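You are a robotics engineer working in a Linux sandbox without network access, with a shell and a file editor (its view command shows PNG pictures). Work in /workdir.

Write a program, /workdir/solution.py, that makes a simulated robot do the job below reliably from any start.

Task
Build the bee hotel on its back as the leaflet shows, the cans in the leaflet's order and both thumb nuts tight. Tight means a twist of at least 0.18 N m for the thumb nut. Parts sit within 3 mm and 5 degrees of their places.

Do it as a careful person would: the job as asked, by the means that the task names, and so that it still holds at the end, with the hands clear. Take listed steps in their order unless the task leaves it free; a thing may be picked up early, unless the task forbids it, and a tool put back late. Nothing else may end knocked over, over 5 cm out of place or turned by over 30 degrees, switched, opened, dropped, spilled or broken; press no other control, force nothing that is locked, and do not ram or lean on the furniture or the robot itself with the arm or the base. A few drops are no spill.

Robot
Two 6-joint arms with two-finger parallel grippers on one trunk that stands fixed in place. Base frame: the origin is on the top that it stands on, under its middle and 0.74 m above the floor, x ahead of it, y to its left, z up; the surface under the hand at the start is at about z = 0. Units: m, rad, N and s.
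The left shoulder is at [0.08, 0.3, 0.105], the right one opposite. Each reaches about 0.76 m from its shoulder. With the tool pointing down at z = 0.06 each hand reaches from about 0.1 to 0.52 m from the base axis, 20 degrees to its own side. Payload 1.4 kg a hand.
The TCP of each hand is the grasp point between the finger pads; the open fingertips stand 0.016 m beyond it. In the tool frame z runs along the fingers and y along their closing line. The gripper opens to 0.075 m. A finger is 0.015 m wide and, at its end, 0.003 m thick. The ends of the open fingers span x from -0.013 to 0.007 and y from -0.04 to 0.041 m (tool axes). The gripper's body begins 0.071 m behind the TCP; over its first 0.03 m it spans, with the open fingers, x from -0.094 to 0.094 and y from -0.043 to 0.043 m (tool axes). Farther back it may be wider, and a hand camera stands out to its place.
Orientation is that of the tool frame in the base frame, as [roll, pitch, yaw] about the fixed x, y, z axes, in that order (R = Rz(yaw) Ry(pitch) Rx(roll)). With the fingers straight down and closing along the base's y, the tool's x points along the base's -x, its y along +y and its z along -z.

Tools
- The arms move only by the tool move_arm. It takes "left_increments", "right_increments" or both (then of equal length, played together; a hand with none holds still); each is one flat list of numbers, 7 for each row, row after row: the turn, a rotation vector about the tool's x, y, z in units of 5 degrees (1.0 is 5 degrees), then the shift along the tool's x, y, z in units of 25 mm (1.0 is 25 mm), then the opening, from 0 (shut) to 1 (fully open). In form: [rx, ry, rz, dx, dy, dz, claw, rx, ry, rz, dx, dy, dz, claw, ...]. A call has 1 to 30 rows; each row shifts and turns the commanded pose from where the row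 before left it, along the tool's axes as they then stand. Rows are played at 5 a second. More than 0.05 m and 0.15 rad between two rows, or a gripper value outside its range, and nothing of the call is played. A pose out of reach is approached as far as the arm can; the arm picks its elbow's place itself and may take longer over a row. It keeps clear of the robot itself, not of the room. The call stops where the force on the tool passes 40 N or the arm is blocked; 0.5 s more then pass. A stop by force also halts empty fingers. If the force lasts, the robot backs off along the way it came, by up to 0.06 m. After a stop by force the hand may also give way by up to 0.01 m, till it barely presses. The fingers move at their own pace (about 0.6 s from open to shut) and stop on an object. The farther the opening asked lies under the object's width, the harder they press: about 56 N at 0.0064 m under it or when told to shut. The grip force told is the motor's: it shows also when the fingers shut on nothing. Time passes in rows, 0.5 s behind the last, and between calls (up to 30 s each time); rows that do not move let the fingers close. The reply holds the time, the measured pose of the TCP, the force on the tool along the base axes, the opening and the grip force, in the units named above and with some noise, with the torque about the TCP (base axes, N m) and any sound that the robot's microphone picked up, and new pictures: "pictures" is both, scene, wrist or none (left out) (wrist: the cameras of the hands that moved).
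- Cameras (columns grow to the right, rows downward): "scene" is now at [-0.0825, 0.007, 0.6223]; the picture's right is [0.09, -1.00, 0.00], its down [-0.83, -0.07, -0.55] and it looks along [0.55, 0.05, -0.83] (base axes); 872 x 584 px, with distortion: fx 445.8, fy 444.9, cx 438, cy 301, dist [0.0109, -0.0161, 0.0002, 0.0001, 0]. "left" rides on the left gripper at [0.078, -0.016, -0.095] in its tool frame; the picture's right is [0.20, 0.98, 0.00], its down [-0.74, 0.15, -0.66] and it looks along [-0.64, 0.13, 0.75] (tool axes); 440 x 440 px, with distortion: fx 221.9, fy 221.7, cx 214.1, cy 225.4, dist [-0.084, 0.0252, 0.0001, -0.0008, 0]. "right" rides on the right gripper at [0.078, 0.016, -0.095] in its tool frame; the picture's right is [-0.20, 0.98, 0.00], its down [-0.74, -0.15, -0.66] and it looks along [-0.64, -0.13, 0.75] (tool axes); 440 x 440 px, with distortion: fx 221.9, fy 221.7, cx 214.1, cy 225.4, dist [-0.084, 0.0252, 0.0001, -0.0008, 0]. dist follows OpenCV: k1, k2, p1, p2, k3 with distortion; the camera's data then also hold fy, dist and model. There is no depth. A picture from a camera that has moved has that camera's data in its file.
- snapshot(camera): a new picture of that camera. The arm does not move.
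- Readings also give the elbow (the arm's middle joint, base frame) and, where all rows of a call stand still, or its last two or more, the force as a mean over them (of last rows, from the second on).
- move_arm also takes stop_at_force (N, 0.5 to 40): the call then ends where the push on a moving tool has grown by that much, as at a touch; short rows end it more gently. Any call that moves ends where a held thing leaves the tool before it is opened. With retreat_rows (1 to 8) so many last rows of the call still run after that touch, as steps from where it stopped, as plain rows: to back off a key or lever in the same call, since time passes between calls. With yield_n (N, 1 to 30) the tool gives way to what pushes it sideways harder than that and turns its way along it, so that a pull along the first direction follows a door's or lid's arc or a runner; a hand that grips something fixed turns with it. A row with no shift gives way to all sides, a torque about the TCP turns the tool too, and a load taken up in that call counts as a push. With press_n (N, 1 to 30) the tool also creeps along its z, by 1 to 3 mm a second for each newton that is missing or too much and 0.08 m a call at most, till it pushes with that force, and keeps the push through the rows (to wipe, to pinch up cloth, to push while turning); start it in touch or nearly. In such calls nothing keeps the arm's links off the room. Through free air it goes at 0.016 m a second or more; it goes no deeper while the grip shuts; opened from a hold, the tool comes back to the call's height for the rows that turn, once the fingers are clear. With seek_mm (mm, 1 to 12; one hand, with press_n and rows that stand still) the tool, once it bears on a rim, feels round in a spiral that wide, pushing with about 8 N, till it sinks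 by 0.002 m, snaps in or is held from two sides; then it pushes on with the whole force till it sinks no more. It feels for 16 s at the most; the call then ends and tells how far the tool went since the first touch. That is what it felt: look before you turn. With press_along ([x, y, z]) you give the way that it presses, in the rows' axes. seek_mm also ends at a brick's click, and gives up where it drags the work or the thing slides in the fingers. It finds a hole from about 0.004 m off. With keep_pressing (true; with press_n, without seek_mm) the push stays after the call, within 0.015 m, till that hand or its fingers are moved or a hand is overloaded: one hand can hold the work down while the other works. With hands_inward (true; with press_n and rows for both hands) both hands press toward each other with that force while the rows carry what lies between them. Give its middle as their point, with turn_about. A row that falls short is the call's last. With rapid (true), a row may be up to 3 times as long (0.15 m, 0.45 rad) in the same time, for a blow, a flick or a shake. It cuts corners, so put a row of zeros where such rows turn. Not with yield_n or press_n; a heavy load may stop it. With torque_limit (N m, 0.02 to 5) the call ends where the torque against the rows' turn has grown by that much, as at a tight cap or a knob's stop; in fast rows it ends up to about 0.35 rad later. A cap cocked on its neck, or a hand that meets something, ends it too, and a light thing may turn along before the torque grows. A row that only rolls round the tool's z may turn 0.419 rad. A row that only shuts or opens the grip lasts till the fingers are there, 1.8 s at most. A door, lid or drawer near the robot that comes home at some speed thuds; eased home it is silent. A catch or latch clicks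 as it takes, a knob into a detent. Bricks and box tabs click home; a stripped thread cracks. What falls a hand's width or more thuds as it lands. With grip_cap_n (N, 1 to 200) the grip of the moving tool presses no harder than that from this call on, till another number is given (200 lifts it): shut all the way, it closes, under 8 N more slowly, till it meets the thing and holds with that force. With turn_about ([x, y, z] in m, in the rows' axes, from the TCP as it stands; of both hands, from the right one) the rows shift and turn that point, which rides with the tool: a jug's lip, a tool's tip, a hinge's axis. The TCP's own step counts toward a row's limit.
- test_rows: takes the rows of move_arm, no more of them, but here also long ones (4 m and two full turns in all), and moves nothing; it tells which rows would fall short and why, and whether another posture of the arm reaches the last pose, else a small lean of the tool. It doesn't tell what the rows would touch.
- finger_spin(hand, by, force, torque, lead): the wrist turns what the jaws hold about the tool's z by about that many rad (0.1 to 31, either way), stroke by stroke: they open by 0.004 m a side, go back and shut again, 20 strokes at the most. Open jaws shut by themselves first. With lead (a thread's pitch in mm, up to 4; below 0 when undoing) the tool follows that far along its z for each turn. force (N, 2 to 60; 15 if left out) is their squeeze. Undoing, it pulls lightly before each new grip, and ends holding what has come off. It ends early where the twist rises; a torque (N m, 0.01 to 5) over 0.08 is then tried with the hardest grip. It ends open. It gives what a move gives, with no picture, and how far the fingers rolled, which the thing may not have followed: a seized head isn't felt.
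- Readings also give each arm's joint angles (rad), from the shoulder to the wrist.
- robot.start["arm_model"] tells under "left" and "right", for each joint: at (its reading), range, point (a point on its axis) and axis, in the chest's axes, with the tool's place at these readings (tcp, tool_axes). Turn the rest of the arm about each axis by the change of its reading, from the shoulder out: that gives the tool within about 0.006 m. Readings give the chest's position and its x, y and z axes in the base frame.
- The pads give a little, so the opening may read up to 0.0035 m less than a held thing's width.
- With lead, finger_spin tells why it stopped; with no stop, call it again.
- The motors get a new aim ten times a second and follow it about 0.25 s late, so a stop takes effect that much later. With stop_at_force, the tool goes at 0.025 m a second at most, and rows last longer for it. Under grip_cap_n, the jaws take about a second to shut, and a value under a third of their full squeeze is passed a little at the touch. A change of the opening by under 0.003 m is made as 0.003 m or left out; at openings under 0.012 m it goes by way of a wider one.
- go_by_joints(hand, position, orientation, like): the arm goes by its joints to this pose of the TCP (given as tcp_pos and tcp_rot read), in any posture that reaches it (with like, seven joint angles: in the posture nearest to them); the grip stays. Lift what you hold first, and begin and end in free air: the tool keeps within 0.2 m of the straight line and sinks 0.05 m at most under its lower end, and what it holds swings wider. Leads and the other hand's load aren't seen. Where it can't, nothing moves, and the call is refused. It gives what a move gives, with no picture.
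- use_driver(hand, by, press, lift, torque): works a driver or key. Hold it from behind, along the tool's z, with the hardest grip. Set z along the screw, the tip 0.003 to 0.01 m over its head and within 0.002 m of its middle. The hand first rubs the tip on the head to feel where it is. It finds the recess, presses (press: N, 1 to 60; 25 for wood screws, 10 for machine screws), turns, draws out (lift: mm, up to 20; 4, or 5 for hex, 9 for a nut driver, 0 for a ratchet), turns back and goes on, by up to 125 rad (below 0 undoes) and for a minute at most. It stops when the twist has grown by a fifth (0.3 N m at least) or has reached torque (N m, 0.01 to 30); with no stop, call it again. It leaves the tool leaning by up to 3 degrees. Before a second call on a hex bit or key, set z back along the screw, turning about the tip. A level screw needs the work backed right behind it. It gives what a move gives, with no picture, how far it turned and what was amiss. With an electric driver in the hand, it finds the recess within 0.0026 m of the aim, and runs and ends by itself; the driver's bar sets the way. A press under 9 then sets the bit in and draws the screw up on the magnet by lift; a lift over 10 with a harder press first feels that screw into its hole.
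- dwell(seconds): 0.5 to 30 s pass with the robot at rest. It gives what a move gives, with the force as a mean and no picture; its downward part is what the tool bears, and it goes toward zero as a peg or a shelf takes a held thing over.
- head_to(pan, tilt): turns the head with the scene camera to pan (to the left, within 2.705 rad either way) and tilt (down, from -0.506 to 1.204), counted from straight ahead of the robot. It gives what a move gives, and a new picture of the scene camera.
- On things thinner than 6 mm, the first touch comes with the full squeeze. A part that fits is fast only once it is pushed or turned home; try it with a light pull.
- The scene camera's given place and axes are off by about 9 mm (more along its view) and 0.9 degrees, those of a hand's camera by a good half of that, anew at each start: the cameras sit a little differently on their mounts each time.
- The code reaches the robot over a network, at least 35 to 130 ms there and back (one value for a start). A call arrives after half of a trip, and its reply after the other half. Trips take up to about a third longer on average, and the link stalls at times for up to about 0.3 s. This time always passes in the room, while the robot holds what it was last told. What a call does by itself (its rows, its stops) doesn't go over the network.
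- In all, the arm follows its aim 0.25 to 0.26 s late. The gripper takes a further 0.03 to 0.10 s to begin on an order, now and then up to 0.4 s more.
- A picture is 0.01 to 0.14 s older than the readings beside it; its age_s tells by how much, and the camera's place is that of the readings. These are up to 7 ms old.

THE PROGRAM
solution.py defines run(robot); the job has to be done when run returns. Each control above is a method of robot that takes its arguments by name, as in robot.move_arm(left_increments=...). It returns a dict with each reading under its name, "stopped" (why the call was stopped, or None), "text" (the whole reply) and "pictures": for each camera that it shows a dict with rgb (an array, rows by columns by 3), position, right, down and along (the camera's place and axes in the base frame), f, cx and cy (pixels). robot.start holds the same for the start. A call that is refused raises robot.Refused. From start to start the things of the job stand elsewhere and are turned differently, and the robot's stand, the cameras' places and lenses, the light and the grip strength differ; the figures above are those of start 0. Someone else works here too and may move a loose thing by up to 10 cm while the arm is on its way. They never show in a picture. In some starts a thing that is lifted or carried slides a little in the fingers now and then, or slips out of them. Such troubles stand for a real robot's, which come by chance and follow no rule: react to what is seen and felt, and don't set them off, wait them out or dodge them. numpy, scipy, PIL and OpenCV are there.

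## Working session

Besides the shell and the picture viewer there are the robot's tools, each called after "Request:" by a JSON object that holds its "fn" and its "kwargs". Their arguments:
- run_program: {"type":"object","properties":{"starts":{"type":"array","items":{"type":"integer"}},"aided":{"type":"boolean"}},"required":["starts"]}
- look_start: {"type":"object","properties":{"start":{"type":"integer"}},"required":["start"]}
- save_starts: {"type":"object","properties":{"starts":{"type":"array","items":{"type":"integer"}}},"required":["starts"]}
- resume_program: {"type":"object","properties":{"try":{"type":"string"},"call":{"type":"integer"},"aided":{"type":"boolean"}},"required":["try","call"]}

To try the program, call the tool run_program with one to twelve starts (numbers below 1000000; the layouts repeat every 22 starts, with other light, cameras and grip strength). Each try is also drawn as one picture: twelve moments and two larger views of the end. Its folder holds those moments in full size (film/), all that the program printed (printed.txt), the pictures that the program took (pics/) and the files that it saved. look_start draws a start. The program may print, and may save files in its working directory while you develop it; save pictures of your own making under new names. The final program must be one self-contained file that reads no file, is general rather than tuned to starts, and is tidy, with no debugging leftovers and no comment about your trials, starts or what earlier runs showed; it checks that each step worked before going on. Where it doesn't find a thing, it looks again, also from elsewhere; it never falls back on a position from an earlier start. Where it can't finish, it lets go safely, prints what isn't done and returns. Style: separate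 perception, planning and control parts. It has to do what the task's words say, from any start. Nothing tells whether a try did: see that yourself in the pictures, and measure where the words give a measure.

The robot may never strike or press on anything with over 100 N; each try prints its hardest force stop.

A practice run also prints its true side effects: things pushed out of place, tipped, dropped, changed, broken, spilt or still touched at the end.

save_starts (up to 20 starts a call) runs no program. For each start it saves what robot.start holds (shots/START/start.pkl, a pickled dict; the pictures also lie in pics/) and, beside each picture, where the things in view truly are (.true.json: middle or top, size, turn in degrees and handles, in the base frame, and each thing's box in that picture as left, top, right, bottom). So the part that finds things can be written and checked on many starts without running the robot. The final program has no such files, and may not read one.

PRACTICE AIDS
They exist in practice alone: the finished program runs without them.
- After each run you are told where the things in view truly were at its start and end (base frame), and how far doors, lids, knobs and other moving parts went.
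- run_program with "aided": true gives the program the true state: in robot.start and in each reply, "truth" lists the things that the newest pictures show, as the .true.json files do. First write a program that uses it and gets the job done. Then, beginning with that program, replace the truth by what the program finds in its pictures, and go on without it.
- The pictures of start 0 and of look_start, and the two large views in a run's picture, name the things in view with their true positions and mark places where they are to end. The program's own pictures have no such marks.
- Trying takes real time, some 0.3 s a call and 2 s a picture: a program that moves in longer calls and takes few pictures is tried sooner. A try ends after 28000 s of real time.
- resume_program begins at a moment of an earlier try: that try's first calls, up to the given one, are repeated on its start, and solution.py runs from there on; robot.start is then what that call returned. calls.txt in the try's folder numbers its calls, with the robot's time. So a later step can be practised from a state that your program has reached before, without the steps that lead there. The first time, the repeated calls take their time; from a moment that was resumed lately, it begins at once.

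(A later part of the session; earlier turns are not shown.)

View /workdir/tmp/m3.png

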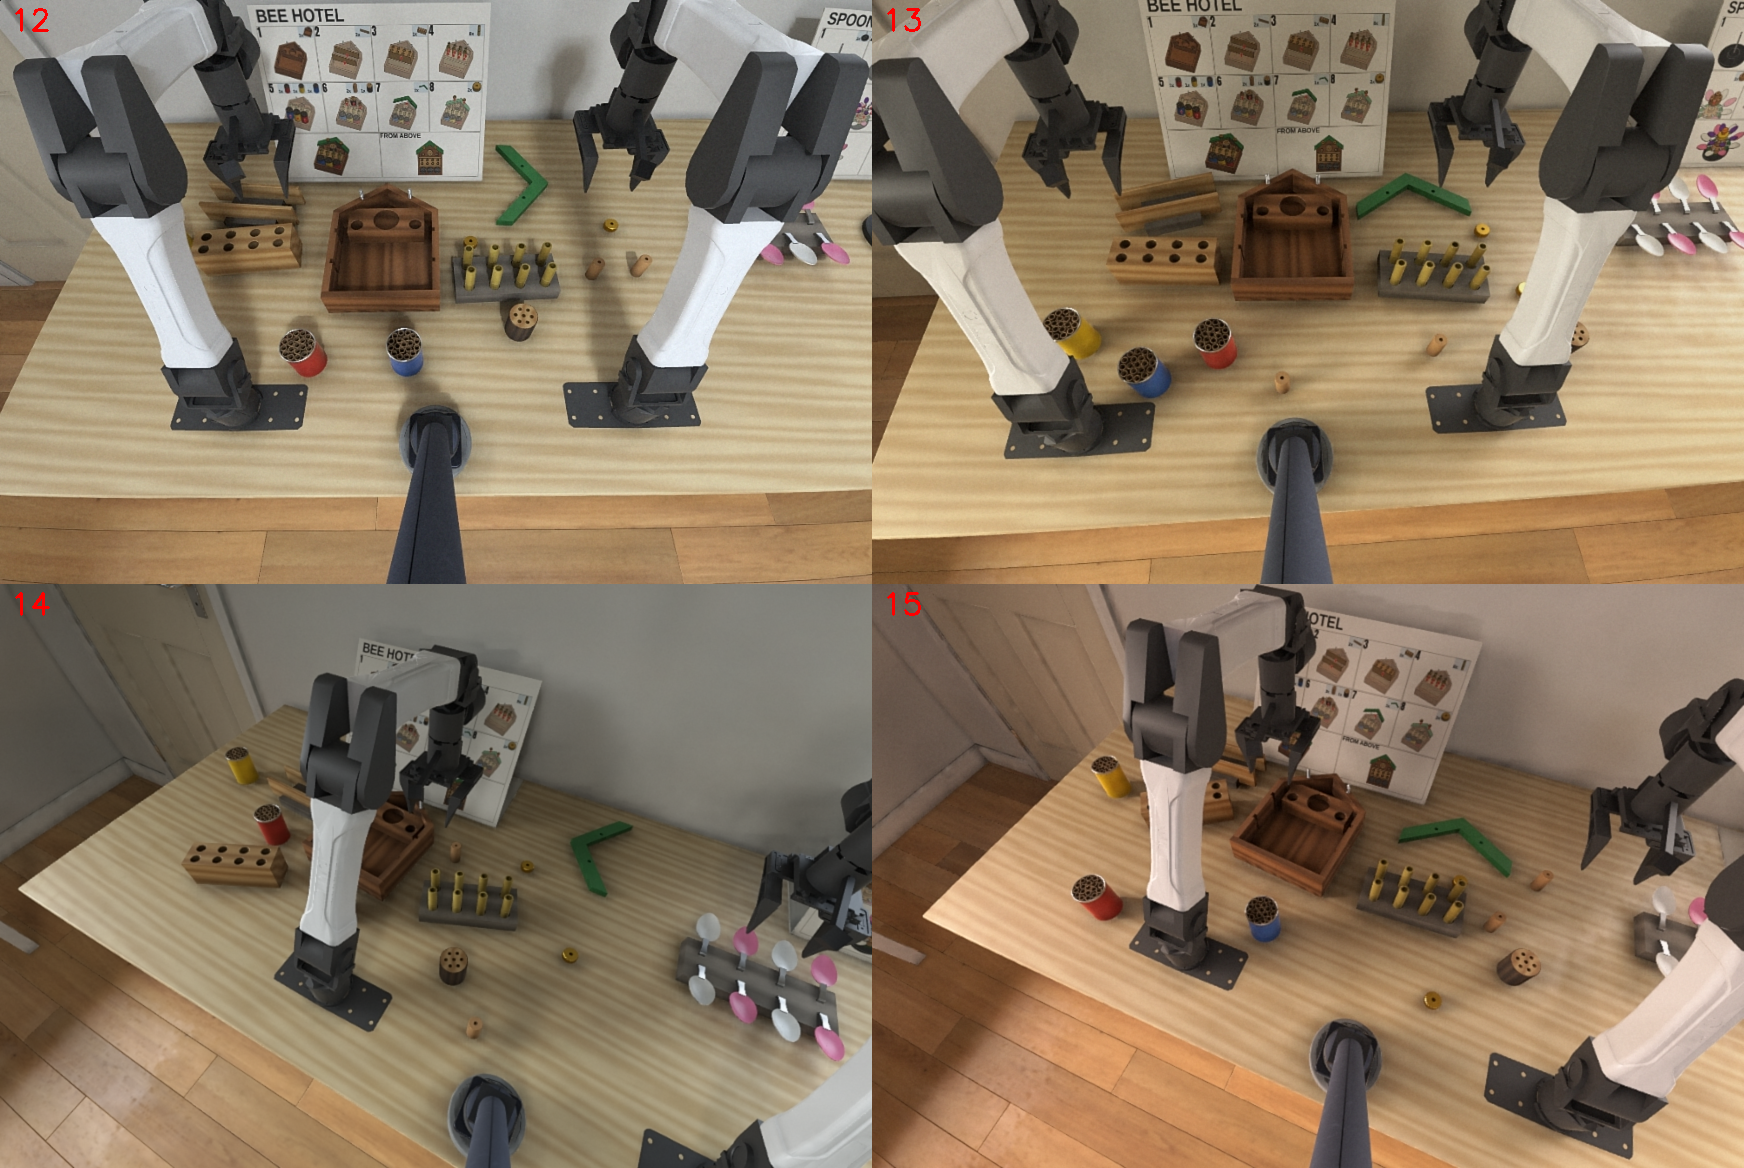

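View /workdir/tmp/m4.png

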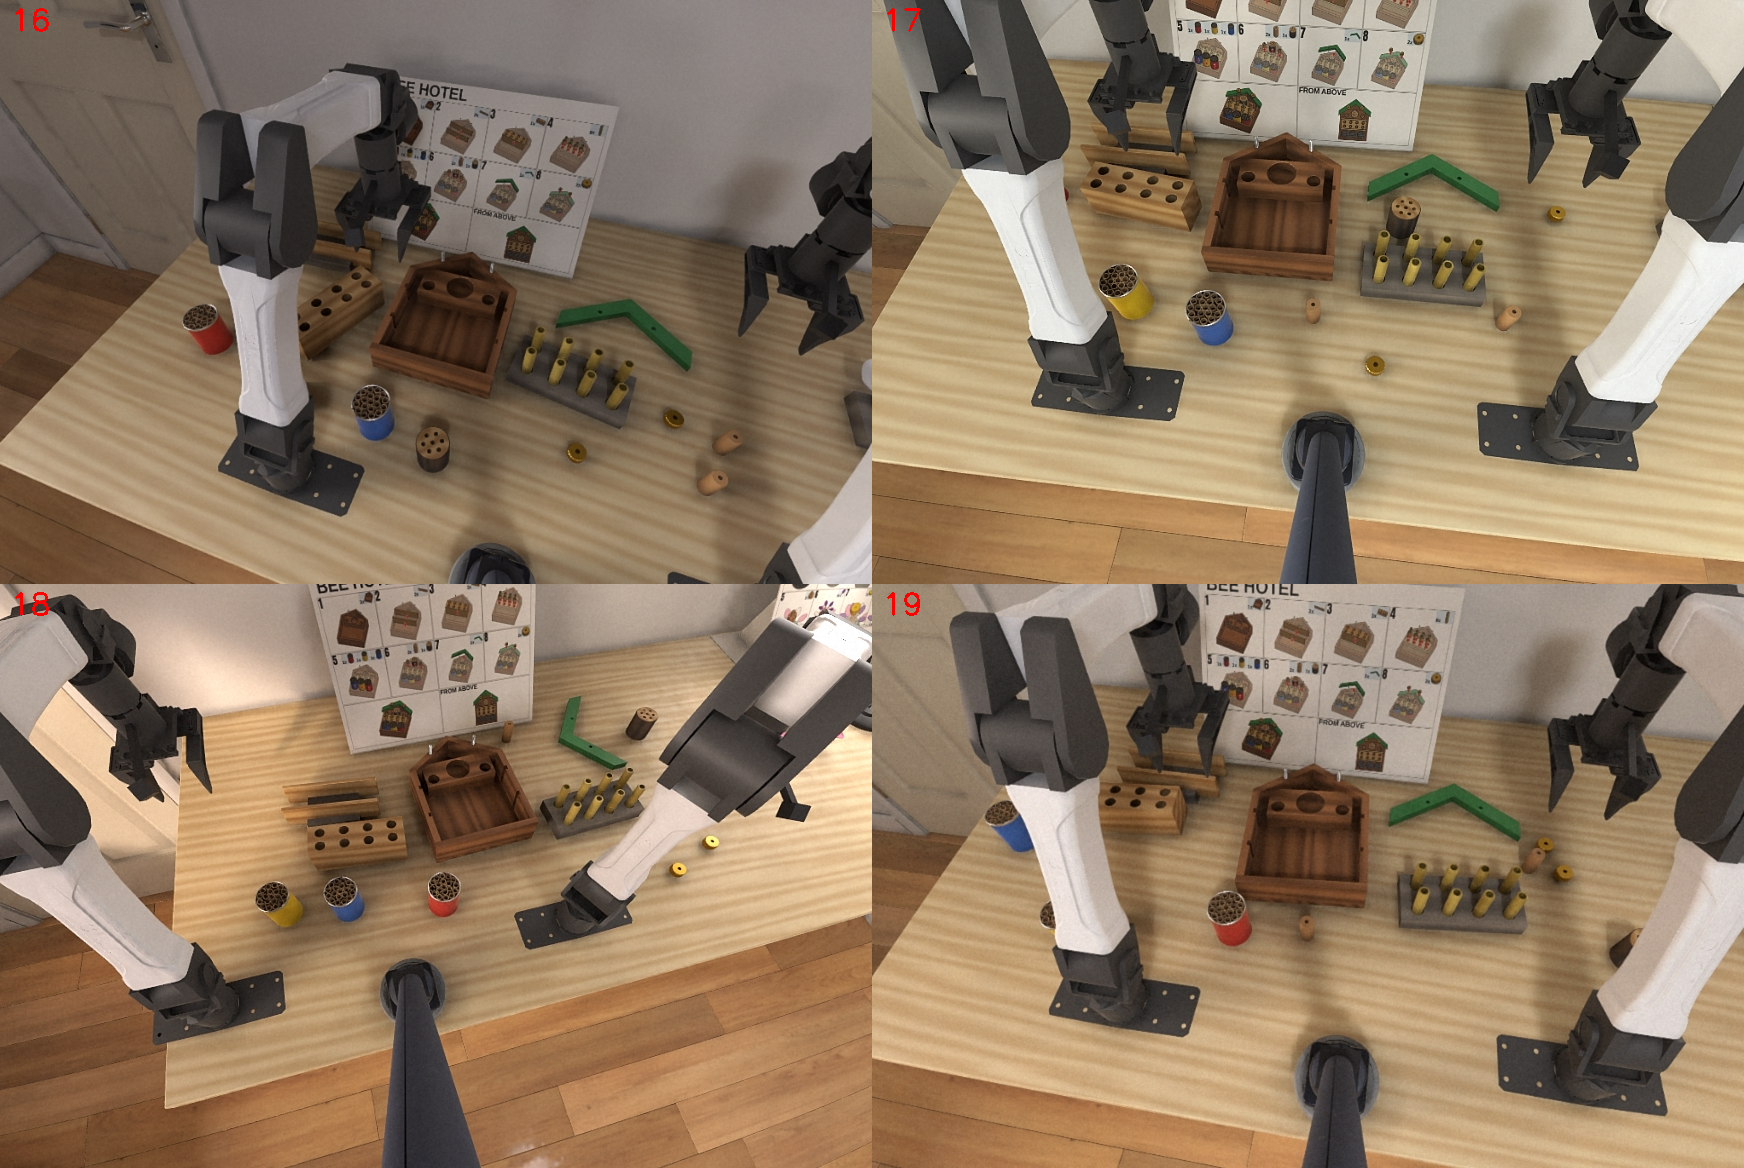

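View /workdir/tmp/m5.png

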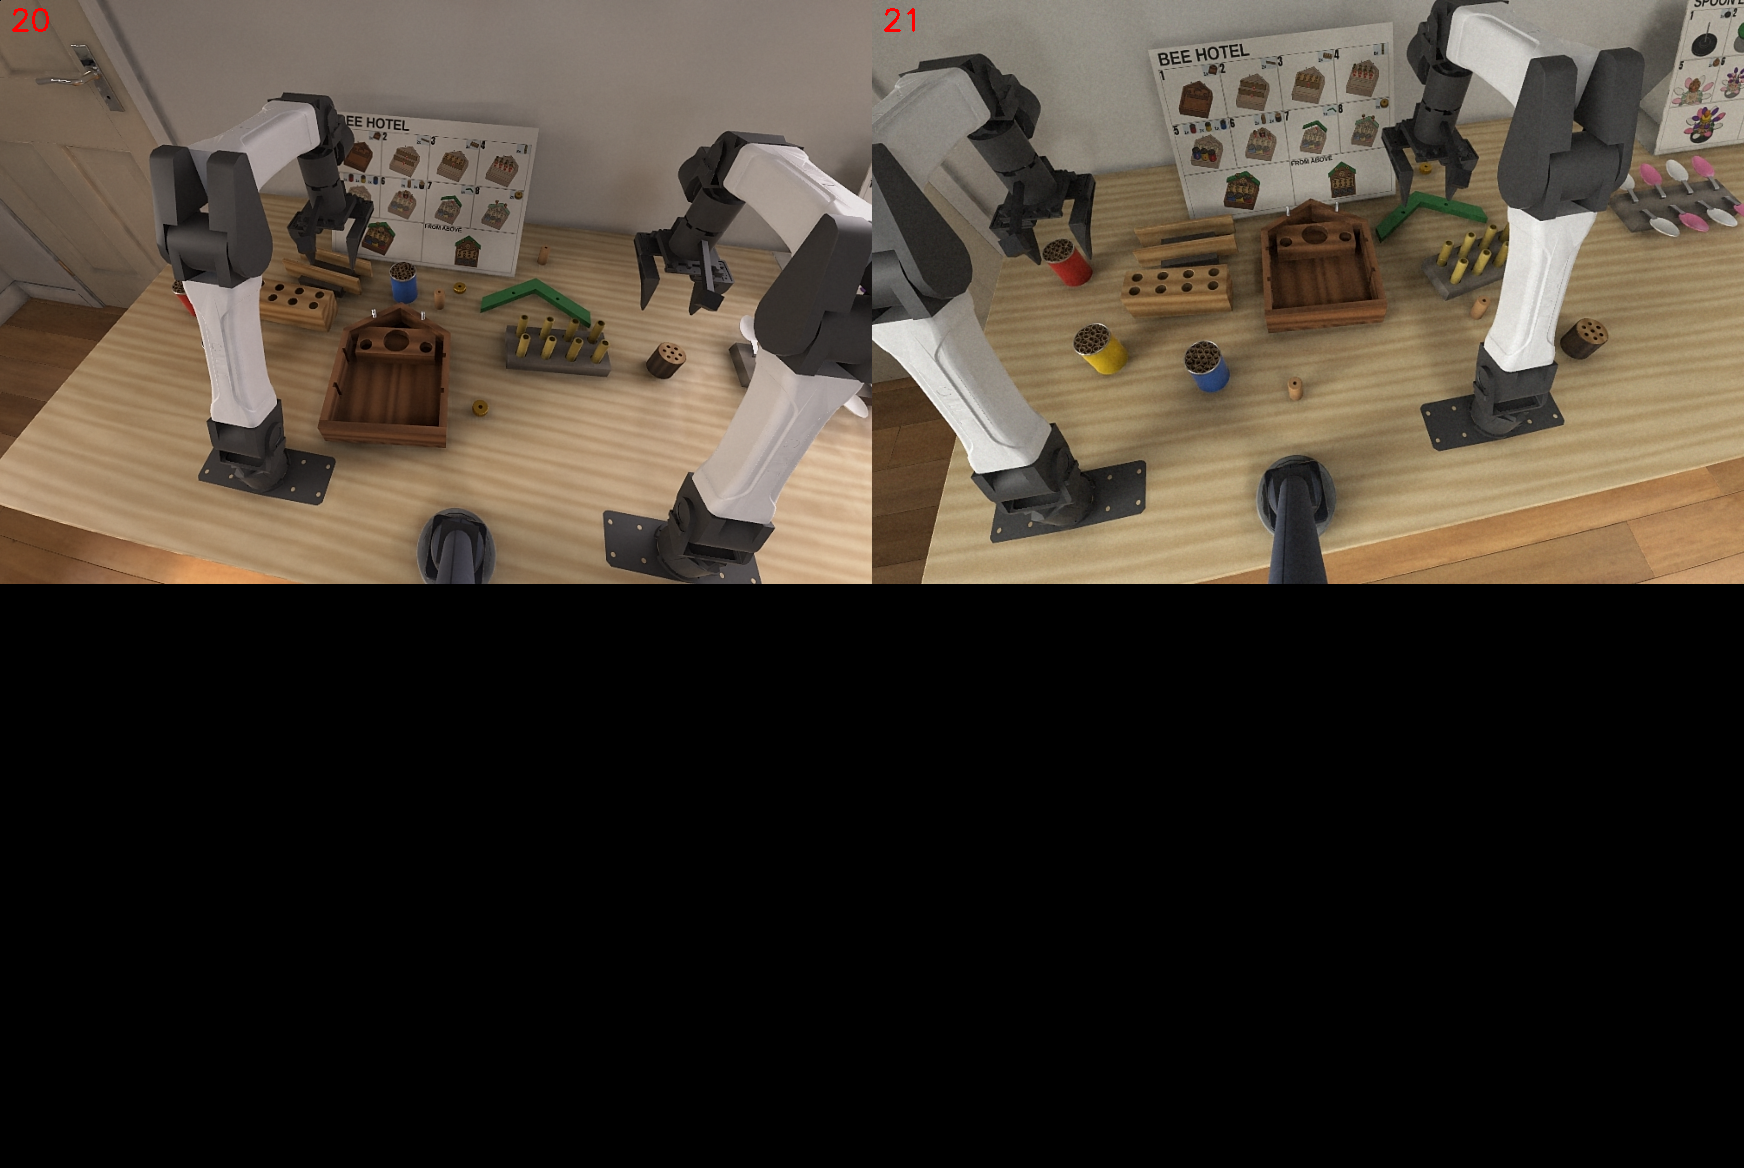

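```bash
cd /workdir; cat > kin.py <<'EOF'
import numpy as np
from scipy.spatial.transform import Rotation as Rot
def rv(v): return Rot.from_rotvec(v).as_matrix()
def lg(R): return Rot.from_matrix(R).as_rotvec()
def T_(R=np.eye(3),p=(0,0,0)):
    T=np.eye(4);T[:3,:3]=R;T[:3,3]=p;return T
def inv(T): return T_(T[:3,:3].T,-T[:3,:3].T@T[:3,3])
J=[0,1,3,4,5,6]
class Chain:
    def __init__(s,start,hand):
        m=start['arm_model'][hand]; c=np.array(start['chest position'])
        s.at=np.array(m['at'])[J]; s.rng=np.array(m['range'])[J]
        s.pt=np.array(m['point'])[J]+c; a=np.array(m['axis'])[J]; s.ax=a/np.linalg.norm(a,axis=1)[:,None]
        s.T0=T_(Rot.from_matrix(np.array(m['tool_axes']).T).as_matrix(),np.array(m['tcp'])+c)
    def fk(s,q,jac=False):
        T=np.eye(4);A=[];P=[]
        for i in range(6):
            A.append(T[:3,:3]@s.ax[i]);P.append(T[:3,:3]@s.pt[i]+T[:3,3])
            R=rv(s.ax[i]*(q[i]-s.at[i])); T=T@T_(R,s.pt[i]-R@s.pt[i])
        T=T@s.T0
        if not jac: return T
        A=np.array(A);P=np.array(P)
        return T,np.vstack([np.cross(A,T[:3,3]-P).T,A.T]),P
    def ik(s,T,q0):
        q=np.array(q0,float)
        for k in range(60):
            F,Jm,_=s.fk(q,True)
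            e=np.r_[T[:3,3]-F[:3,3],0.2*lg(T[:3,:3]@F[:3,:3].T)]; Jm[3:]*=0.2
            if np.linalg.norm(e)<1e-5: break
            d=np.linalg.solve(Jm.T@Jm+1e-5*np.eye(6),Jm.T@e); d*=min(1,0.4/np.abs(d).max())
            q=np.clip(q+d,s.rng[:,0],s.rng[:,1])
        return q,np.linalg.norm(e)
def pose(r,h): return T_(Rot.from_euler('xyz',r[h+'_tcp_rot']).as_matrix(),r[h+'_tcp_pos'])
def down(p,yaw=0,pitch=0):
    "yaw: heading of the camera's look; pitch: fingers lean forward"
    return T_(rv([0,0,yaw])@rv([0,-pitch,0])@np.diag([-1.,1,-1]),p)
def rows(A,B,claw,step=0.03,astep=0.12):
    d=B[:3,3]-A[:3,3]; w=lg(A[:3,:3].T@B[:3,:3])
    n=max(1,int(np.ceil(max(np.linalg.norm(d)/step,np.linalg.norm(w)/astep))))
    out=[]
    for i in range(n):
        R=A[:3,:3]@rv(w*i/n)
        out.append(list(w/n/np.radians(5))+list(R.T@d/n/0.025)+[claw])
    return out
EOF
cat > solution.py <<'EOF'
import sys,os,time,pickle
import numpy as np
def run(robot):
    print(sys.executable,os.getcwd(),os.cpu_count(),os.listdir('.'),__file__)
    sys.path.insert(0,'/workdir')
    import kin
    from kin import pose,down,rows,lg,inv,T_
    np.set_printoptions(precision=4,suppress=True,linewidth=200)
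    print([k for k in dir(robot) if not k.startswith('_')])
    print(robot.start.get('truth'))
    log=[robot.start]
    cmd=pose(robot.start,'left')
    def go(B,claw=1,**k):
        nonlocal cmd
        rs=rows(cmd,B,claw); t=time.time()
        r=robot.move_arm(left_increments=[float(x) for row in rs for x in row],**k); cmd=B
        P=pose(r,'left'); r['cmd']=B; log.append(r)
        print('t %.2f clock %.2f rows %d'%(time.time()-t,r['clock'],len(rs)),'err mm',(P[:3,3]-B[:3,3])*1e3,'deg',np.degrees(lg(P[:3,:3]@B[:3,:3].T)),r['left_contact_force'],r['stopped'])
        return r
    for i in range(4): r=go(cmd)
    print(r['text'])
    for i in range(12): r=go(T_(p=[0.001,0,0])@cmd)
    for i in range(12): r=go(T_(p=[-0.001,0,0])@cmd)
    for i in range(12): r=go(T_(p=[0,0.001,0])@cmd)
    for i in range(12): r=go(T_(p=[0,0,0.001])@cmd)
    for c in (0.5,0,1): r=go(cmd,c); r=go(cmd,c,pictures='wrist')
    for p,y,pt in [((0.33,0.15,0.14),-0.5,0),((0.38,0.08,0.14),-0.5,0),((0.42,0.08,0.12),0,0),((0.42,0.08,0.2),0,0.3),((0.36,0.05,0.13),-1.2,0),((0.3,0.05,0.13),-1.8,0),((0.3,0.1,0.13),0.6,0),((0.25,0.1,0.13),0,0),((0.36,0.3,0.13),0,0),((0.42,0.34,0.12),0,0)]:
        r=go(down(p,y,pt),pictures='both')
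    print(r['text'])
    pickle.dump(log,open('log.pkl','wb'))
EOF
python3 - <<'EOF'
import pickle,numpy as np,kin
np.set_printoptions(precision=3,suppress=True,linewidth=200)
d=pickle.load(open('shots/0/start.pkl','rb'))
c=kin.Chain(d,'left')
for pt in (0,10,20,30):
  for z in (0.01,0.06,0.1,0.14,0.16,0.18,0.2,0.25):
    ok=[r for r in np.arange(0.04,0.7,0.01) if c.ik(kin.down((0.06+r,0.3,z),0,np.radians(pt)),c.at)[1]<1e-3]
    print(pt,z,(round(min(ok),2),round(max(ok),2),len(ok)) if ok else None)
EOF
```

```text
0 0.01 (np.float64(0.04), np.float64(0.46), 43)
0 0.06 (np.float64(0.04), np.float64(0.44), 41)
0 0.1 (np.float64(0.04), np.float64(0.41), 38)
0 0.14 (np.float64(0.09), np.float64(0.36), 28)
0 0.16 (np.float64(0.12), np.float64(0.32), 21)
0 0.18 (np.float64(0.2), np.float64(0.24), 5)
0 0.2 None
0 0.25 None
10 0.01 (np.float64(0.04), np.float64(0.51), 48)
10 0.06 (np.float64(0.04), np.float64(0.49), 46)
10 0.1 (np.float64(0.04), np.float64(0.47), 44)
10 0.14 (np.float64(0.07), np.float64(0.44), 38)
10 0.16 (np.float64(0.09), np.float64(0.41), 33)
10 0.18 (np.float64(0.12), np.float64(0.39), 28)
10 0.2 (np.float64(0.16), np.float64(0.35), 20)
10 0.25 None
20 0.01 (np.float64(0.04), np.float64(0.55), 52)
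20 0.06 (np.float64(0.04), np.float64(0.53), 50)
20 0.1 (np.float64(0.04), np.float64(0.52), 49)
20 0.14 (np.float64(0.06), np.float64(0.49), 44)
20 0.16 (np.float64(0.07), np.float64(0.48), 42)
20 0.18 (np.float64(0.09), np.float64(0.46), 38)
20 0.2 (np.float64(0.11), np.float64(0.44), 34)
20 0.25 (np.float64(0.2), np.float64(0.35), 16)
30 0.01 (np.float64(0.06), np.float64(0.6), 55)
30 0.06 (np.float64(0.04), np.float64(0.58), 55)
30 0.1 (np.float64(0.04), np.float64(0.56), 53)
30 0.14 (np.float64(0.05), np.float64(0.54), 50)
30 0.16 (np.float64(0.06), np.float64(0.53), 48)
30 0.18 (np.float64(0.07), np.float64(0.52), 46)
30 0.2 (np.float64(0.08), np.float64(0.5), 43)
30 0.25 (np.float64(0.13), np.float64(0.45), 33)
```

Request:
{"fn": "run_program", "kwargs": {"starts": [0], "aided": true}}

```text
start 0: the program ran to its end; ended at 66 s after 68 calls; force stops 0; side effects: none; picture: runs/003_start0/film.png
truly, at the start (base frame, m): bee hotel frame middle [0.332, 0.076, 0.039], turned -87.0 degrees; divider board middle [0.389, 0.34, 0.031], turned -90.0 degrees; divider board middle [0.441, 0.341, 0.031], turned -90.0 degrees; cane block middle [0.31, 0.295, 0.031], turned -90.0 degrees; bamboo cane middle [0.191, -0.091, 0.042], turned -89.0 degrees; bamboo cane middle [0.233, -0.09, 0.042], turned -89.0 degrees; bamboo cane middle [0.192, -0.135, 0.042], turned -89.0 degrees; bamboo cane middle [0.234, -0.134, 0.042], turned -89.0 degrees; bamboo cane middle [0.193, -0.179, 0.042], turned -89.0 degrees; bamboo cane middle [0.235, -0.178, 0.042], turned -89.0 degrees; bamboo cane middle [0.194, -0.223, 0.042], turned -89.0 degrees; bamboo cane middle [0.236, -0.222, 0.042], turned -89.0 degrees; nesting can middle [0.069, 0.152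, 0.036], turned -130.0 degrees; nesting can middle [0.213, 0.244, 0.036], turned -119.0 degrees; nesting can middle [0.14, 0.389, 0.036], turned -132.0 degrees; drilled log middle [0.19, -0.369, 0.027], turned -117.0 degrees
truly, at the end (base frame, m): bee hotel frame middle [0.332, 0.076, 0.039], turned -87.0 degrees; divider board middle [0.389, 0.34, 0.031], turned -90.0 degrees; divider board middle [0.441, 0.341, 0.031], turned -90.0 degrees; cane block middle [0.31, 0.295, 0.031], turned -90.0 degrees; bamboo cane middle [0.191, -0.091, 0.042], turned -89.0 degrees; bamboo cane middle [0.233, -0.09, 0.042], turned -89.0 degrees; bamboo cane middle [0.192, -0.135, 0.042], turned -89.0 degrees; bamboo cane middle [0.234, -0.134, 0.042], turned -89.0 degrees; bamboo cane middle [0.193, -0.179, 0.042], turned -89.0 degrees; bamboo cane middle [0.235, -0.178, 0.042], turned -89.0 degrees; bamboo cane middle [0.194, -0.223, 0.042], turned -89.0 degrees; bamboo cane middle [0.236, -0.222, 0.042], turned -89.0 degrees; nesting can middle [0.069, 0.152, 0.036], turned -130.0 degrees; nesting can middle [0.213, 0.244, 0.036], turned -119.0 degrees; nesting can middle [0.14, 0.389, 0.036], turned -132.0 degrees; drilled log middle [0.19, -0.369, 0.027], turned -117.0 degrees
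0.51 clock 41.10 rows 1 err mm [-0.5 -0.1 -3.5] deg [-0.0583  0.6302  0.0009] [-0.9, -0.2, -0.5] None
t 0.68 clock 41.90 rows 1 err mm [-0.4 -0.1 -3.5] deg [-0.0583  0.6302  0.0009] [-1.1, -0.9, -1.2] None
t 0.46 clock 42.90 rows 1 err mm [-0.3 -0.3 -3.4] deg [-0.0581  0.5156  0.0008] [-1.1, -0.5, -0.2] None
t 0.91 clock 43.60 rows 1 err mm [-0.3 -0.3 -3.4] deg [-0.0581  0.5156  0.0008] [-0.8, -0.5, -1.1] None
t 0.59 clock 44.80 rows 1 err mm [-0.2 -0.2 -3.4] deg [-0.0581  0.5156  0.0008] [-1.4, -1.3, -1.1] None
t 0.72 clock 45.60 rows 1 err mm [-0.2 -0.2 -3.3] deg [-0.0581  0.5156  0.0008] [-0.7, -0.5, -0.8] None
t 1.74 clock 47.40 rows 6 err mm [ 0.1  0.3 -0.4] deg [-0.0432  0.3501 -0.0334] [1.2, -0.5, 0.7] None
t 1.39 clock 48.50 rows 3 err mm [-13.8  19.2  -0.2] deg [-0.5238 -0.1707 -0.0353] [-2.3, 1.2, -1.2] None
t 1.58 clock 50.10 rows 5 err mm [-17.6  16.5   0.6] deg [-0.4945 -0.3407 -0.723 ] [-2.0, 1.1, -1.1] None
t 1.42 clock 51.30 rows 3 err mm [-12.2  17.1  -5. ] deg [-0.0833  1.0889 -0.4612] [-1.0, 0.4, -1.6] None
t 2.48 clock 54.20 rows 11 err mm [-11.4  17.1   3.5] deg [-0.7892 -1.274   0.7775] [-0.5, 1.3, 0.2] None
t 1.82 clock 56.00 rows 6 err mm [-13.   16.3  -3.3] deg [ 0.0508 -0.0353  1.0547] [0.7, -1.7, -0.3] None
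t 3.06 clock 60.60 rows 20 err mm [-13.4  14.8  -3.4] deg [-0.0117 -0.146  -0.8829] [1.2, -1.2, 0.8] None
t 1.58 clock 62.20 rows 5 err mm [-11.6  15.   -3.1] deg [ 0.035  -0.1717  0.7216] [1.7, -0.8, 1.0] None
t 1.92 clock 64.40 rows 8 err mm [-15.1  16.5  -1. ] deg [ 0.3792 -0.5146  0.3221] [-2.8, -1.1, -2.1] None
t 1.50 clock 65.60 rows 3 err mm [-16.7  15.9  -0.9] deg [ 0.3793 -0.5719  0.3223] [-2.1, -0.7, -1.5] None
clock: 65.6
left_tcp_pos: [0.4033, 0.3559, 0.1191]
left_tcp_rot: [3.135, 0.01, -3.136]
left_contact_force: [-2.1, -0.7, -1.5]
left_torque: [0.01, 0.02, -0.01]
left_gripper_width: 0.075
left_gripper_force: 0.1
left_joint angles: [-0.141, 0.459, 0.0, 1.278, 1.393, 1.576, -0.136]
left_elbow: [0.196, 0.3191, 0.342]
right_tcp_pos: [0.3963, -0.295, 0.127]
right_tcp_rot: [3.133, -0.011, 3.142]
right_contact_force: [0.0, -0.2, -0.7]
right_torque: [-0.01, 0.04, 0.01]
right_gripper_width: 0.075
right_gripper_force: 0.1
right_joint angles: [0.009, 0.436, 0.0, 1.285, 1.431, 1.562, 0.009]
right_elbow: [0.192, -0.2991, 0.3441]
left joints allow a turn about the tool's z of: [1.92, -2.269]
chest position: [0.0001, -0.0001, 0.1051]
chest axes: [[1.0, 0.0, 0.0], [0.0, 1.0, 0.0], [0.0, 0.0, 1.0]]
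head pan, tilt: [0.089, 0.983]
```

```bash
cd /workdir; ls runs/003_start0 runs/003_start0/pics | head -50; cut -c1-330 runs/003_start0/printed.txt | head -85; head -5 runs/003_start0/calls.txt | cut -c1-300
```

```text
runs/003_start0:
calls.txt
film
film.png
log.pkl
pics
printed.txt
solution.py

runs/003_start0/pics:
000_left.json
000_left.png
000_right.json
000_right.png
000_scene.json
000_scene.png
061_left.json
061_left.png
064_left.json
064_left.png
066_left.json
066_left.png
067_left.json
067_left.png
067_scene.json
067_scene.png
068_left.json
068_left.png
068_scene.json
068_scene.png
069_left.json
069_left.png
069_scene.json
069_scene.png
070_left.json
070_left.png
070_scene.json
070_scene.png
071_left.json
071_left.png
071_scene.json
071_scene.png
072_left.json
072_left.png
072_scene.json
072_scene.png
073_left.json
073_left.png
073_scene.json
073_scene.png
['Refused', 'start']
[{'name': 'bee hotel frame', 'centre': [0.332, 0.076, 0.039], 'size': [0.194, 0.253, 0.077], 'yaw': -87.0, 'tilt': 0, 'foot_top_z': [0.0, 0.077]}, {'name': 'divider board', 'centre': [0.389, 0.34, 0.031], 'size': [0.178, 0.008, 0.045], 'yaw': -90.0, 'tilt': 0, 'foot_top_z': [0.008, 0.053]}, {'name': 'divider board', 'centre': [0
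t 0.46 clock 0.90 rows 1 err mm [ 0.  -0.2  0. ] deg [-0.      0.     -0.0679] [0.4, 0.4, 0.0] None
t 0.35 clock 1.70 rows 1 err mm [ 0.  -0.2  0. ] deg [-0.      0.     -0.0679] [0.2, -0.4, -0.3] None
t 0.37 clock 2.50 rows 1 err mm [ 0.  -0.2  0. ] deg [-0.      0.     -0.0679] [-0.9, 1.4, 0.3] None
t 0.37 clock 3.30 rows 1 err mm [ 0.  -0.2  0. ] deg [-0.      0.     -0.0679] [0.1, 0.1, -0.4] None
clock: 3.3
left_tcp_pos: [0.3959, 0.2953, 0.1241]
left_tcp_rot: [-3.135, -0.01, 3.142]
left_contact_force: [0.1, 0.1, -0.4]
left_mean force: [-0.35, -0.01, -0.01]
left_torque: [-0.01, -0.01, 0.02]
left_gripper_width: 0.075
left_gripper_force: 0.0
left_joint angles: [0.009, 0.435, 0.0, 1.299, 1.419, 1.564, 0.009]
left_elbow: [0.191, 0.2991, 0.345]
right_tcp_pos: [0.3964, -0.2949, 0.127]
right_tcp_rot: [3.133, -0.011, 3.142]
right_contact_force: [-0.5, 0.4, 0.0]
right_mean force: [0.1, 0.05, -0.14]
right_torque: [0.02, 0.02, 0.0]
right_gripper_width: 0.075
right_gripper_force: 0.0
right_joint angles: [0.009, 0.436, 0.0, 1.285, 1.431, 1.562, 0.009]
right_elbow: [0.192, -0.2991, 0.3441]
left joints allow a turn about the tool's z of: [2.094, -2.094]
chest position: [0.0001, -0.0001, 0.1051]
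chest axes: [[1.0, 0.0, 0.0], [0.0, 1.0, 0.0], [0.0, 0.0, 1.0]]
head pan, tilt: [0.089, 0.983]
t 0.39 clock 4.00 rows 1 err mm [-1.  -0.3  0. ] deg [-0.      0.     -0.0679] [-0.6, -0.2, 0.4] None
t 0.36 clock 4.80 rows 1 err mm [-2.  -0.3  0.1] deg [-0.      0.     -0.0679] [-0.2, 0.1, 0.0] None
t 0.37 clock 5.50 rows 1 err mm [-2.7 -0.3  0.3] deg [-0.      0.     -0.0679] [-0.9, 0.1, -0.6] None
t 0.65 clock 6.30 rows 1 err mm [-1.4 -0.2  1.6] deg [ 0.0001 -0.2865 -0.1252] [-1.7, 0.0, -1.0] None
t 0.37 clock 7.00 rows 1 err mm [-1.2  0.   1.5] deg [ 0.0001 -0.2865 -0.1252] [-2.8, 0.8, -1.6] None
t 0.36 clock 7.80 rows 1 err mm [-1.3 -0.5  1.7] deg [-0.     -0.2865 -0.1825] [-1.7, 0.1, 0.1] None
t 0.35 clock 8.60 rows 1 err mm [-1.2  0.   2.1] deg [ 0.0001 -0.2865 -0.1252] [-1.8, -0.1, -0.3] None
t 0.36 clock 9.30 rows 1 err mm [-1.   0.1  1.9] deg [ 0.0001 -0.2865 -0.1252] [-1.6, 0.4, -1.4] None
t 0.36 clock 10.10 rows 1 err mm [-1.4 -0.1  1. ] deg [ 0.0001 -0.1719 -0.1252] [-1.6, -0.9, -0.8] None
t 0.37 clock 10.90 rows 1 err mm [-2.3 -0.1  0.7] deg [ 0.0001 -0.1719 -0.1252] [-1.6, 0.3, -1.4] None
t 0.66 clock 11.60 rows 1 err mm [-1.9 -0.1  0.9] deg [ 0.0001 -0.1719 -0.1252] [-1.1, -0.7, -1.1] None
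t 0.36 clock 12.40 rows 1 err mm [-2.5 -0.2  0.4] deg [ 0.0001 -0.1719 -0.1252] [-2.0, 0.4, -0.7] None
t 0.39 clock 13.10 rows 1 err mm [-1.  -0.1  0.7] deg [ 0.0001 -0.2865 -0.1252] [-0.8, -1.0, -0.7] None
t 0.38 clock 13.90 rows 1 err mm [-0.1 -0.2  0.7] deg [ 0.0001 -0.2865 -0.1252] [-1.5, 0.0, 0.2] None
t 0.38 clock 14.70 rows 1 err mm [0.9 0.1 0.7] deg [ 0.0001 -0.2865 -0.1252] [0.3, 0.1, 0.1] None
t 0.40 clock 15.40 rows 1 err mm [ 1.8 -0.3  0.8] deg [ 0.0001 -0.2865 -0.1252] [0.1, -0.1, 0.4] None
t 0.41 clock 16.20 rows 1 err mm [ 1.7  0.  -0.4] deg [-0.0001  0.0573 -0.0573] [1.9, 0.6, 0.0] None
t 0.71 clock 16.90 rows 1 err mm [ 0.8 -0.3 -2.1] deg [-0.0003  0.5157 -0.1252] [2.2, 0.1, 1.0] None
t 0.42 clock 17.70 rows 1 err mm [ 1.7 -0.2 -2.2] deg [-0.0003  0.5157 -0.1252] [2.8, -0.1, 0.1] None
t 0.42 clock 18.40 rows 1 err mm [ 1.3  0.3 -2.9] deg [-0.0012  0.7448  0.    ] [2.1, -0.2, 0.6] None
t 0.42 clock 19.20 rows 1 err mm [ 1.3  0.3 -2.5] deg [-0.0012  0.7448  0.    ] [2.2, -0.3, -0.5] None
t 0.44 clock 20.00 rows 1 err mm [ 0.5  0.2 -2.4] deg [-0.0012  0.7448  0.    ] [1.5, -1.0, 0.6] None
t 0.41 clock 20.70 rows 1 err mm [ 0.5  0.3 -2.1] deg [-0.0012  0.7448  0.    ] [2.9, -0.4, 0.9] None
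t 0.43 clock 21.50 rows 1 err mm [ 0.2  0.5 -1.5] deg [-0.0012  0.7448  0.    ] [1.7, -0.4, 1.0] None
t 0.71 clock 22.20 rows 1 err mm [ 0.5 -0.3 -1.6] deg [-0.001   0.6303  0.    ] [1.5, 0.9, 1.9] None
t 0.37 clock 23.00 rows 1 err mm [ 0.4 -1.  -1.6] deg [-0.001   0.6303  0.    ] [1.6, -0.6, 0.3] None
t 0.37 clock 23.80 rows 1 err mm [ 0.7 -1.7 -1.6] deg [-0.0008  0.5157  0.    ] [1.3, -0.4, 0.3] None
t 0.37 clock 24.50 rows 1 err mm [ 0.5 -1.2 -1.9] deg [-0.0008  0.5157  0.    ] [1.4, -0.6, 0.5] None
t 0.36 clock 25.30 rows 1 err mm [ 0.5 -2.2 -1.9] deg [-0.0008  0.5157  0.    ] [0.8, -0.1, 0.1] None
t 0.36 clock 26.10 rows 1 err mm [ 0.6 -1.4 -1.7] deg [-0.001   0.6303  0.    ] [0.7, -0.4, -0.7] None
t 0.35 clock 26.80 rows 1 err mm [ 0.6 -2.3 -1.6] deg [-0.0008  0.5157  0.    ] [0.8, 0.2, 0.5] None
t 0.61 clock 27.60 rows 1 err mm [ 0.5 -1.2 -1.6] deg [-0.0013  0.5157  0.1146] [0.4, 1.0, 0.4] None
t 0.35 clock 28.30 rows 1 err mm [ 0.5 -2.  -1.6] deg [-0.0016  0.6303  0.1146] [0.9, -0.6, -0.1] None
t 0.35 clock 29.10 rows 1 err mm [ 1.  -1.3 -2.2] deg [-0.0012  0.4584  0.1146] [1.6, -0.4, 0.5] None
t 0.38 clock 29.90 rows 1 err mm [ 1.  -2.1 -2.1] deg [-0.0586  0.5155  0.1154] [0.2, -0.1, 0.2] None
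t 0.33 clock 30.70 rows 1 err mm [ 1.3 -1.4 -2.3] deg [-0.0583  0.4009  0.1154] [1.2, -0.2, 0.3] None
t 0.34 clock 31.40 rows 1 err mm [ 1.  -1.1 -3.2] deg [-0.0579  0.401   0.0008] [0.6, -0.2, 0.1] None
t 0.34 clock 32.20 rows 1 err mm [ 1.  -0.9 -3.7] deg [-0.0008  0.5157  0.    ] [0.4, 0.3, -0.1] None
t 0.60 clock 33.00 rows 1 err mm [-0.1 -1.1 -4.6] deg [-0.0012  0.7448  0.    ] [-0.6, -0.3, -1.1] None
t 0.33 clock 33.70 rows 1 err mm [-0.2 -1.  -5.4] deg [-0.0012  0.7448  0.    ] [-1.4, 0.3, -0.1] None
t 0.36 clock 34.50 rows 1 err mm [ 0.3 -0.7 -3.7] deg [-0.0581  0.5156  0.0008] [-1.3, -0.1, -0.8] None
t 0.35 clock 35.30 rows 1 err mm [ 0.3 -0.7 -4.6] deg [-0.0581  0.5156  0.0008] [-0.4, -0.4, -0.3] None
t 0.36 clock 36.00 rows 1 err mm [ 0.  -0.7 -4.2] deg [-0.0583  0.6302  0.0009] [0.1, -1.1, -1.1] None
t 0.35 clock 36.80 rows 1 err mm [-0.1 -0.8 -4.1] deg [-0.0583  0.6302  0.0009] [-1.6, -0.3, -1.9] None
t 0.40 clock 37.70 rows 1 err mm [ 0.  -0.2 -4.1] deg [-0.0583  0.6302  0.0009] [-0.2, 0.2, -1.8] None
t 0.63 clock 38.50 rows 1 err mm [ 0.2 -0.4 -3.7] deg [-0.0581  0.5156  0.0008] [-1.5, -0.2, -1.5] None
t 0.35 clock 39.20 rows 1 err mm [ 0.3 -0.3 -4.1] deg [-0.058   0.4583  0.0008] [-0.6, 0.2, -1.0] None
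t 0.37 clock 40.00 rows 1 err mm [-0.5 -0.2 -4. ] deg [-0.0583  0.6302  0.0009] [-0.9, -0.6, -1.4] None
t 0.51 clock 41.10 rows 1 err mm [-0.5 -0.1 -3.5] deg [-0.0583  0.6302  0.0009] [-0.9, -0.2, -0.5] None
t 0.68 clock 41.90 rows 1 err mm [-0.4 -0.1 -3.5] deg [-0.0583  0.6302  0.0009] [-1.1, -0.9, -1.2] None
t 0.46 clock 42.90 rows 1 err mm [-0.3 -0.3 -3.4] deg [-0.0581  0.5156  0.0008] [-1.1, -0.5, -0.2] None
t 0.91 clock 43.60 rows 1 err mm [-0.3 -0.3 -3.4] deg [-0.0581  0.5156  0.0008] [-0.8, -0.5, -1.1] None
t 0.59 clock 44.80 rows 1 err mm [-0.2 -0.2 -3.4] deg [-0.0581  0.5156  0.0008] [-1.4, -1.3, -1.1] None
t 0.72 clock 45.60 rows 1 err mm [-0.2 -0.2 -3.3] deg [-0.0581  0.5156  0.0008] [-0.7, -0.5, -0.8] None
t 1.74 clock 47.40 rows 6 err mm [ 0.1  0.3 -0.4] deg [-0.0432  0.3501 -0.0334] [1.2, -0.5, 0.7] None
1 0.9 s move_arm
2 1.7 s move_arm
3 2.5 s move_arm
4 3.3 s move_arm
5 4.0 s move_arm
```

View /workdir/runs/003_start0/film.png

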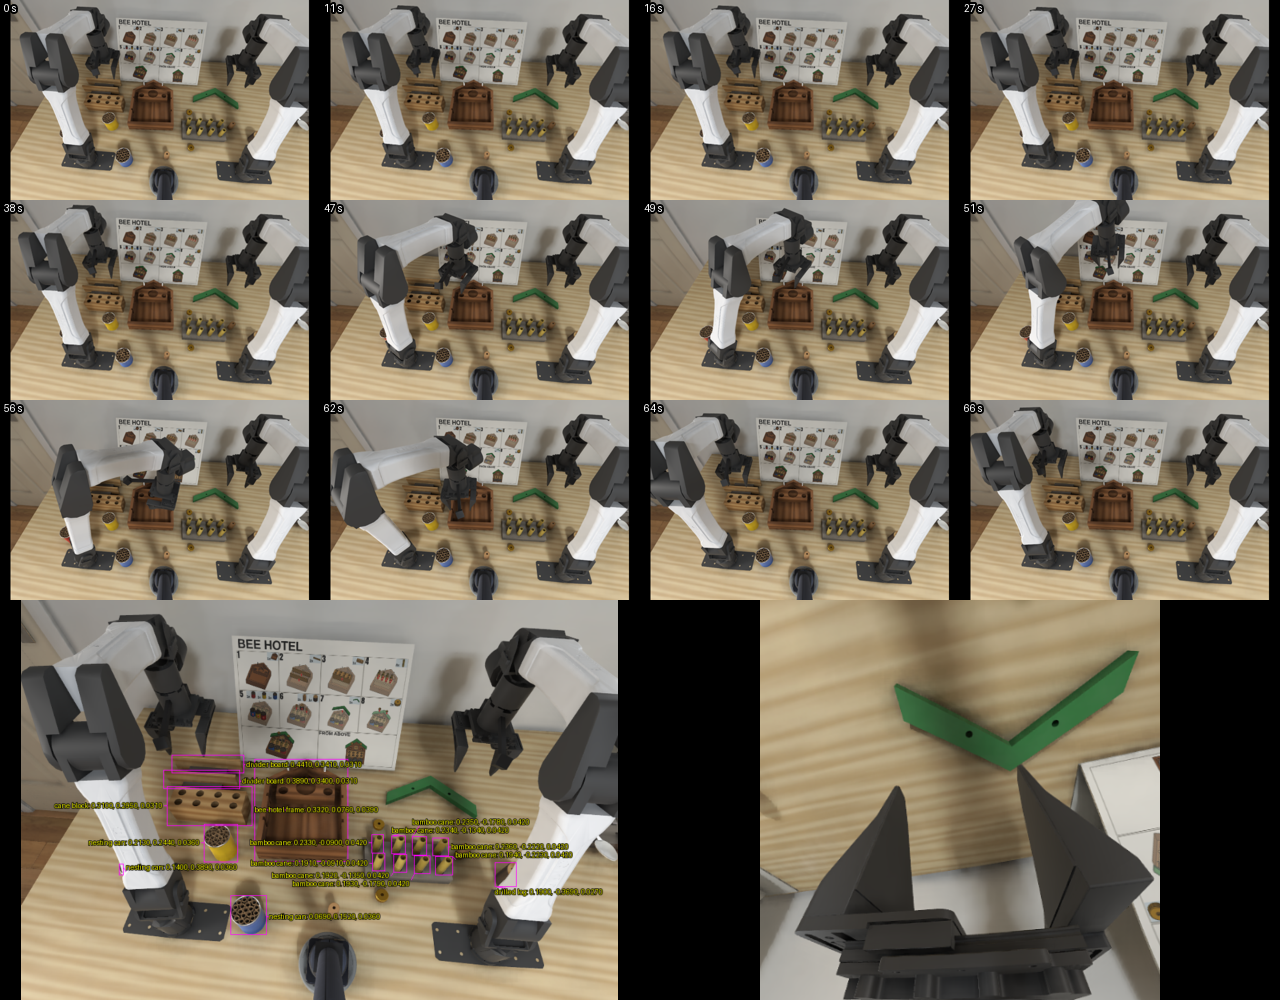

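```bash
cd /workdir; cat > mont.py <<'EOF'
import sys,cv2,numpy as np
def mont(ims,cols,out,scale=1,labels=None):
    r=[]
    for i,im in enumerate(ims):
        if isinstance(im,str):
            lab=im.split('/')[-1][:-4]; im=cv2.imread(im)
        else: lab=labels[i] if labels else str(i)
        if scale!=1: im=cv2.resize(im,None,fx=scale,fy=scale,interpolation=cv2.INTER_CUBIC if scale>1 else cv2.INTER_AREA)
        im=im.copy(); cv2.putText(im,lab,(4,16),0,0.55,(255,0,255),1,cv2.LINE_AA); r.append(im)
    h=max(i.shape[0] for i in r);w=max(i.shape[1] for i in r)
    r=[cv2.copyMakeBorder(i,0,h-i.shape[0],0,w-i.shape[1],0) for i in r]
    while len(r)%cols: r.append(r[0]*0)
    cv2.imwrite(out,np.vstack([np.hstack(r[i:i+cols]) for i in range(0,len(r),cols)]))
if __name__=='__main__': mont(sys.argv[4:],int(sys.argv[2]),sys.argv[1],float(sys.argv[3]))
EOF
python3 mont.py tmp/a.png 4 1 runs/003_start0/pics/06[1-9]_left.png runs/003_start0/pics/07*_left.png; ls runs/003_start0/pics/*_left.png | wc -l
```

```text
14
```

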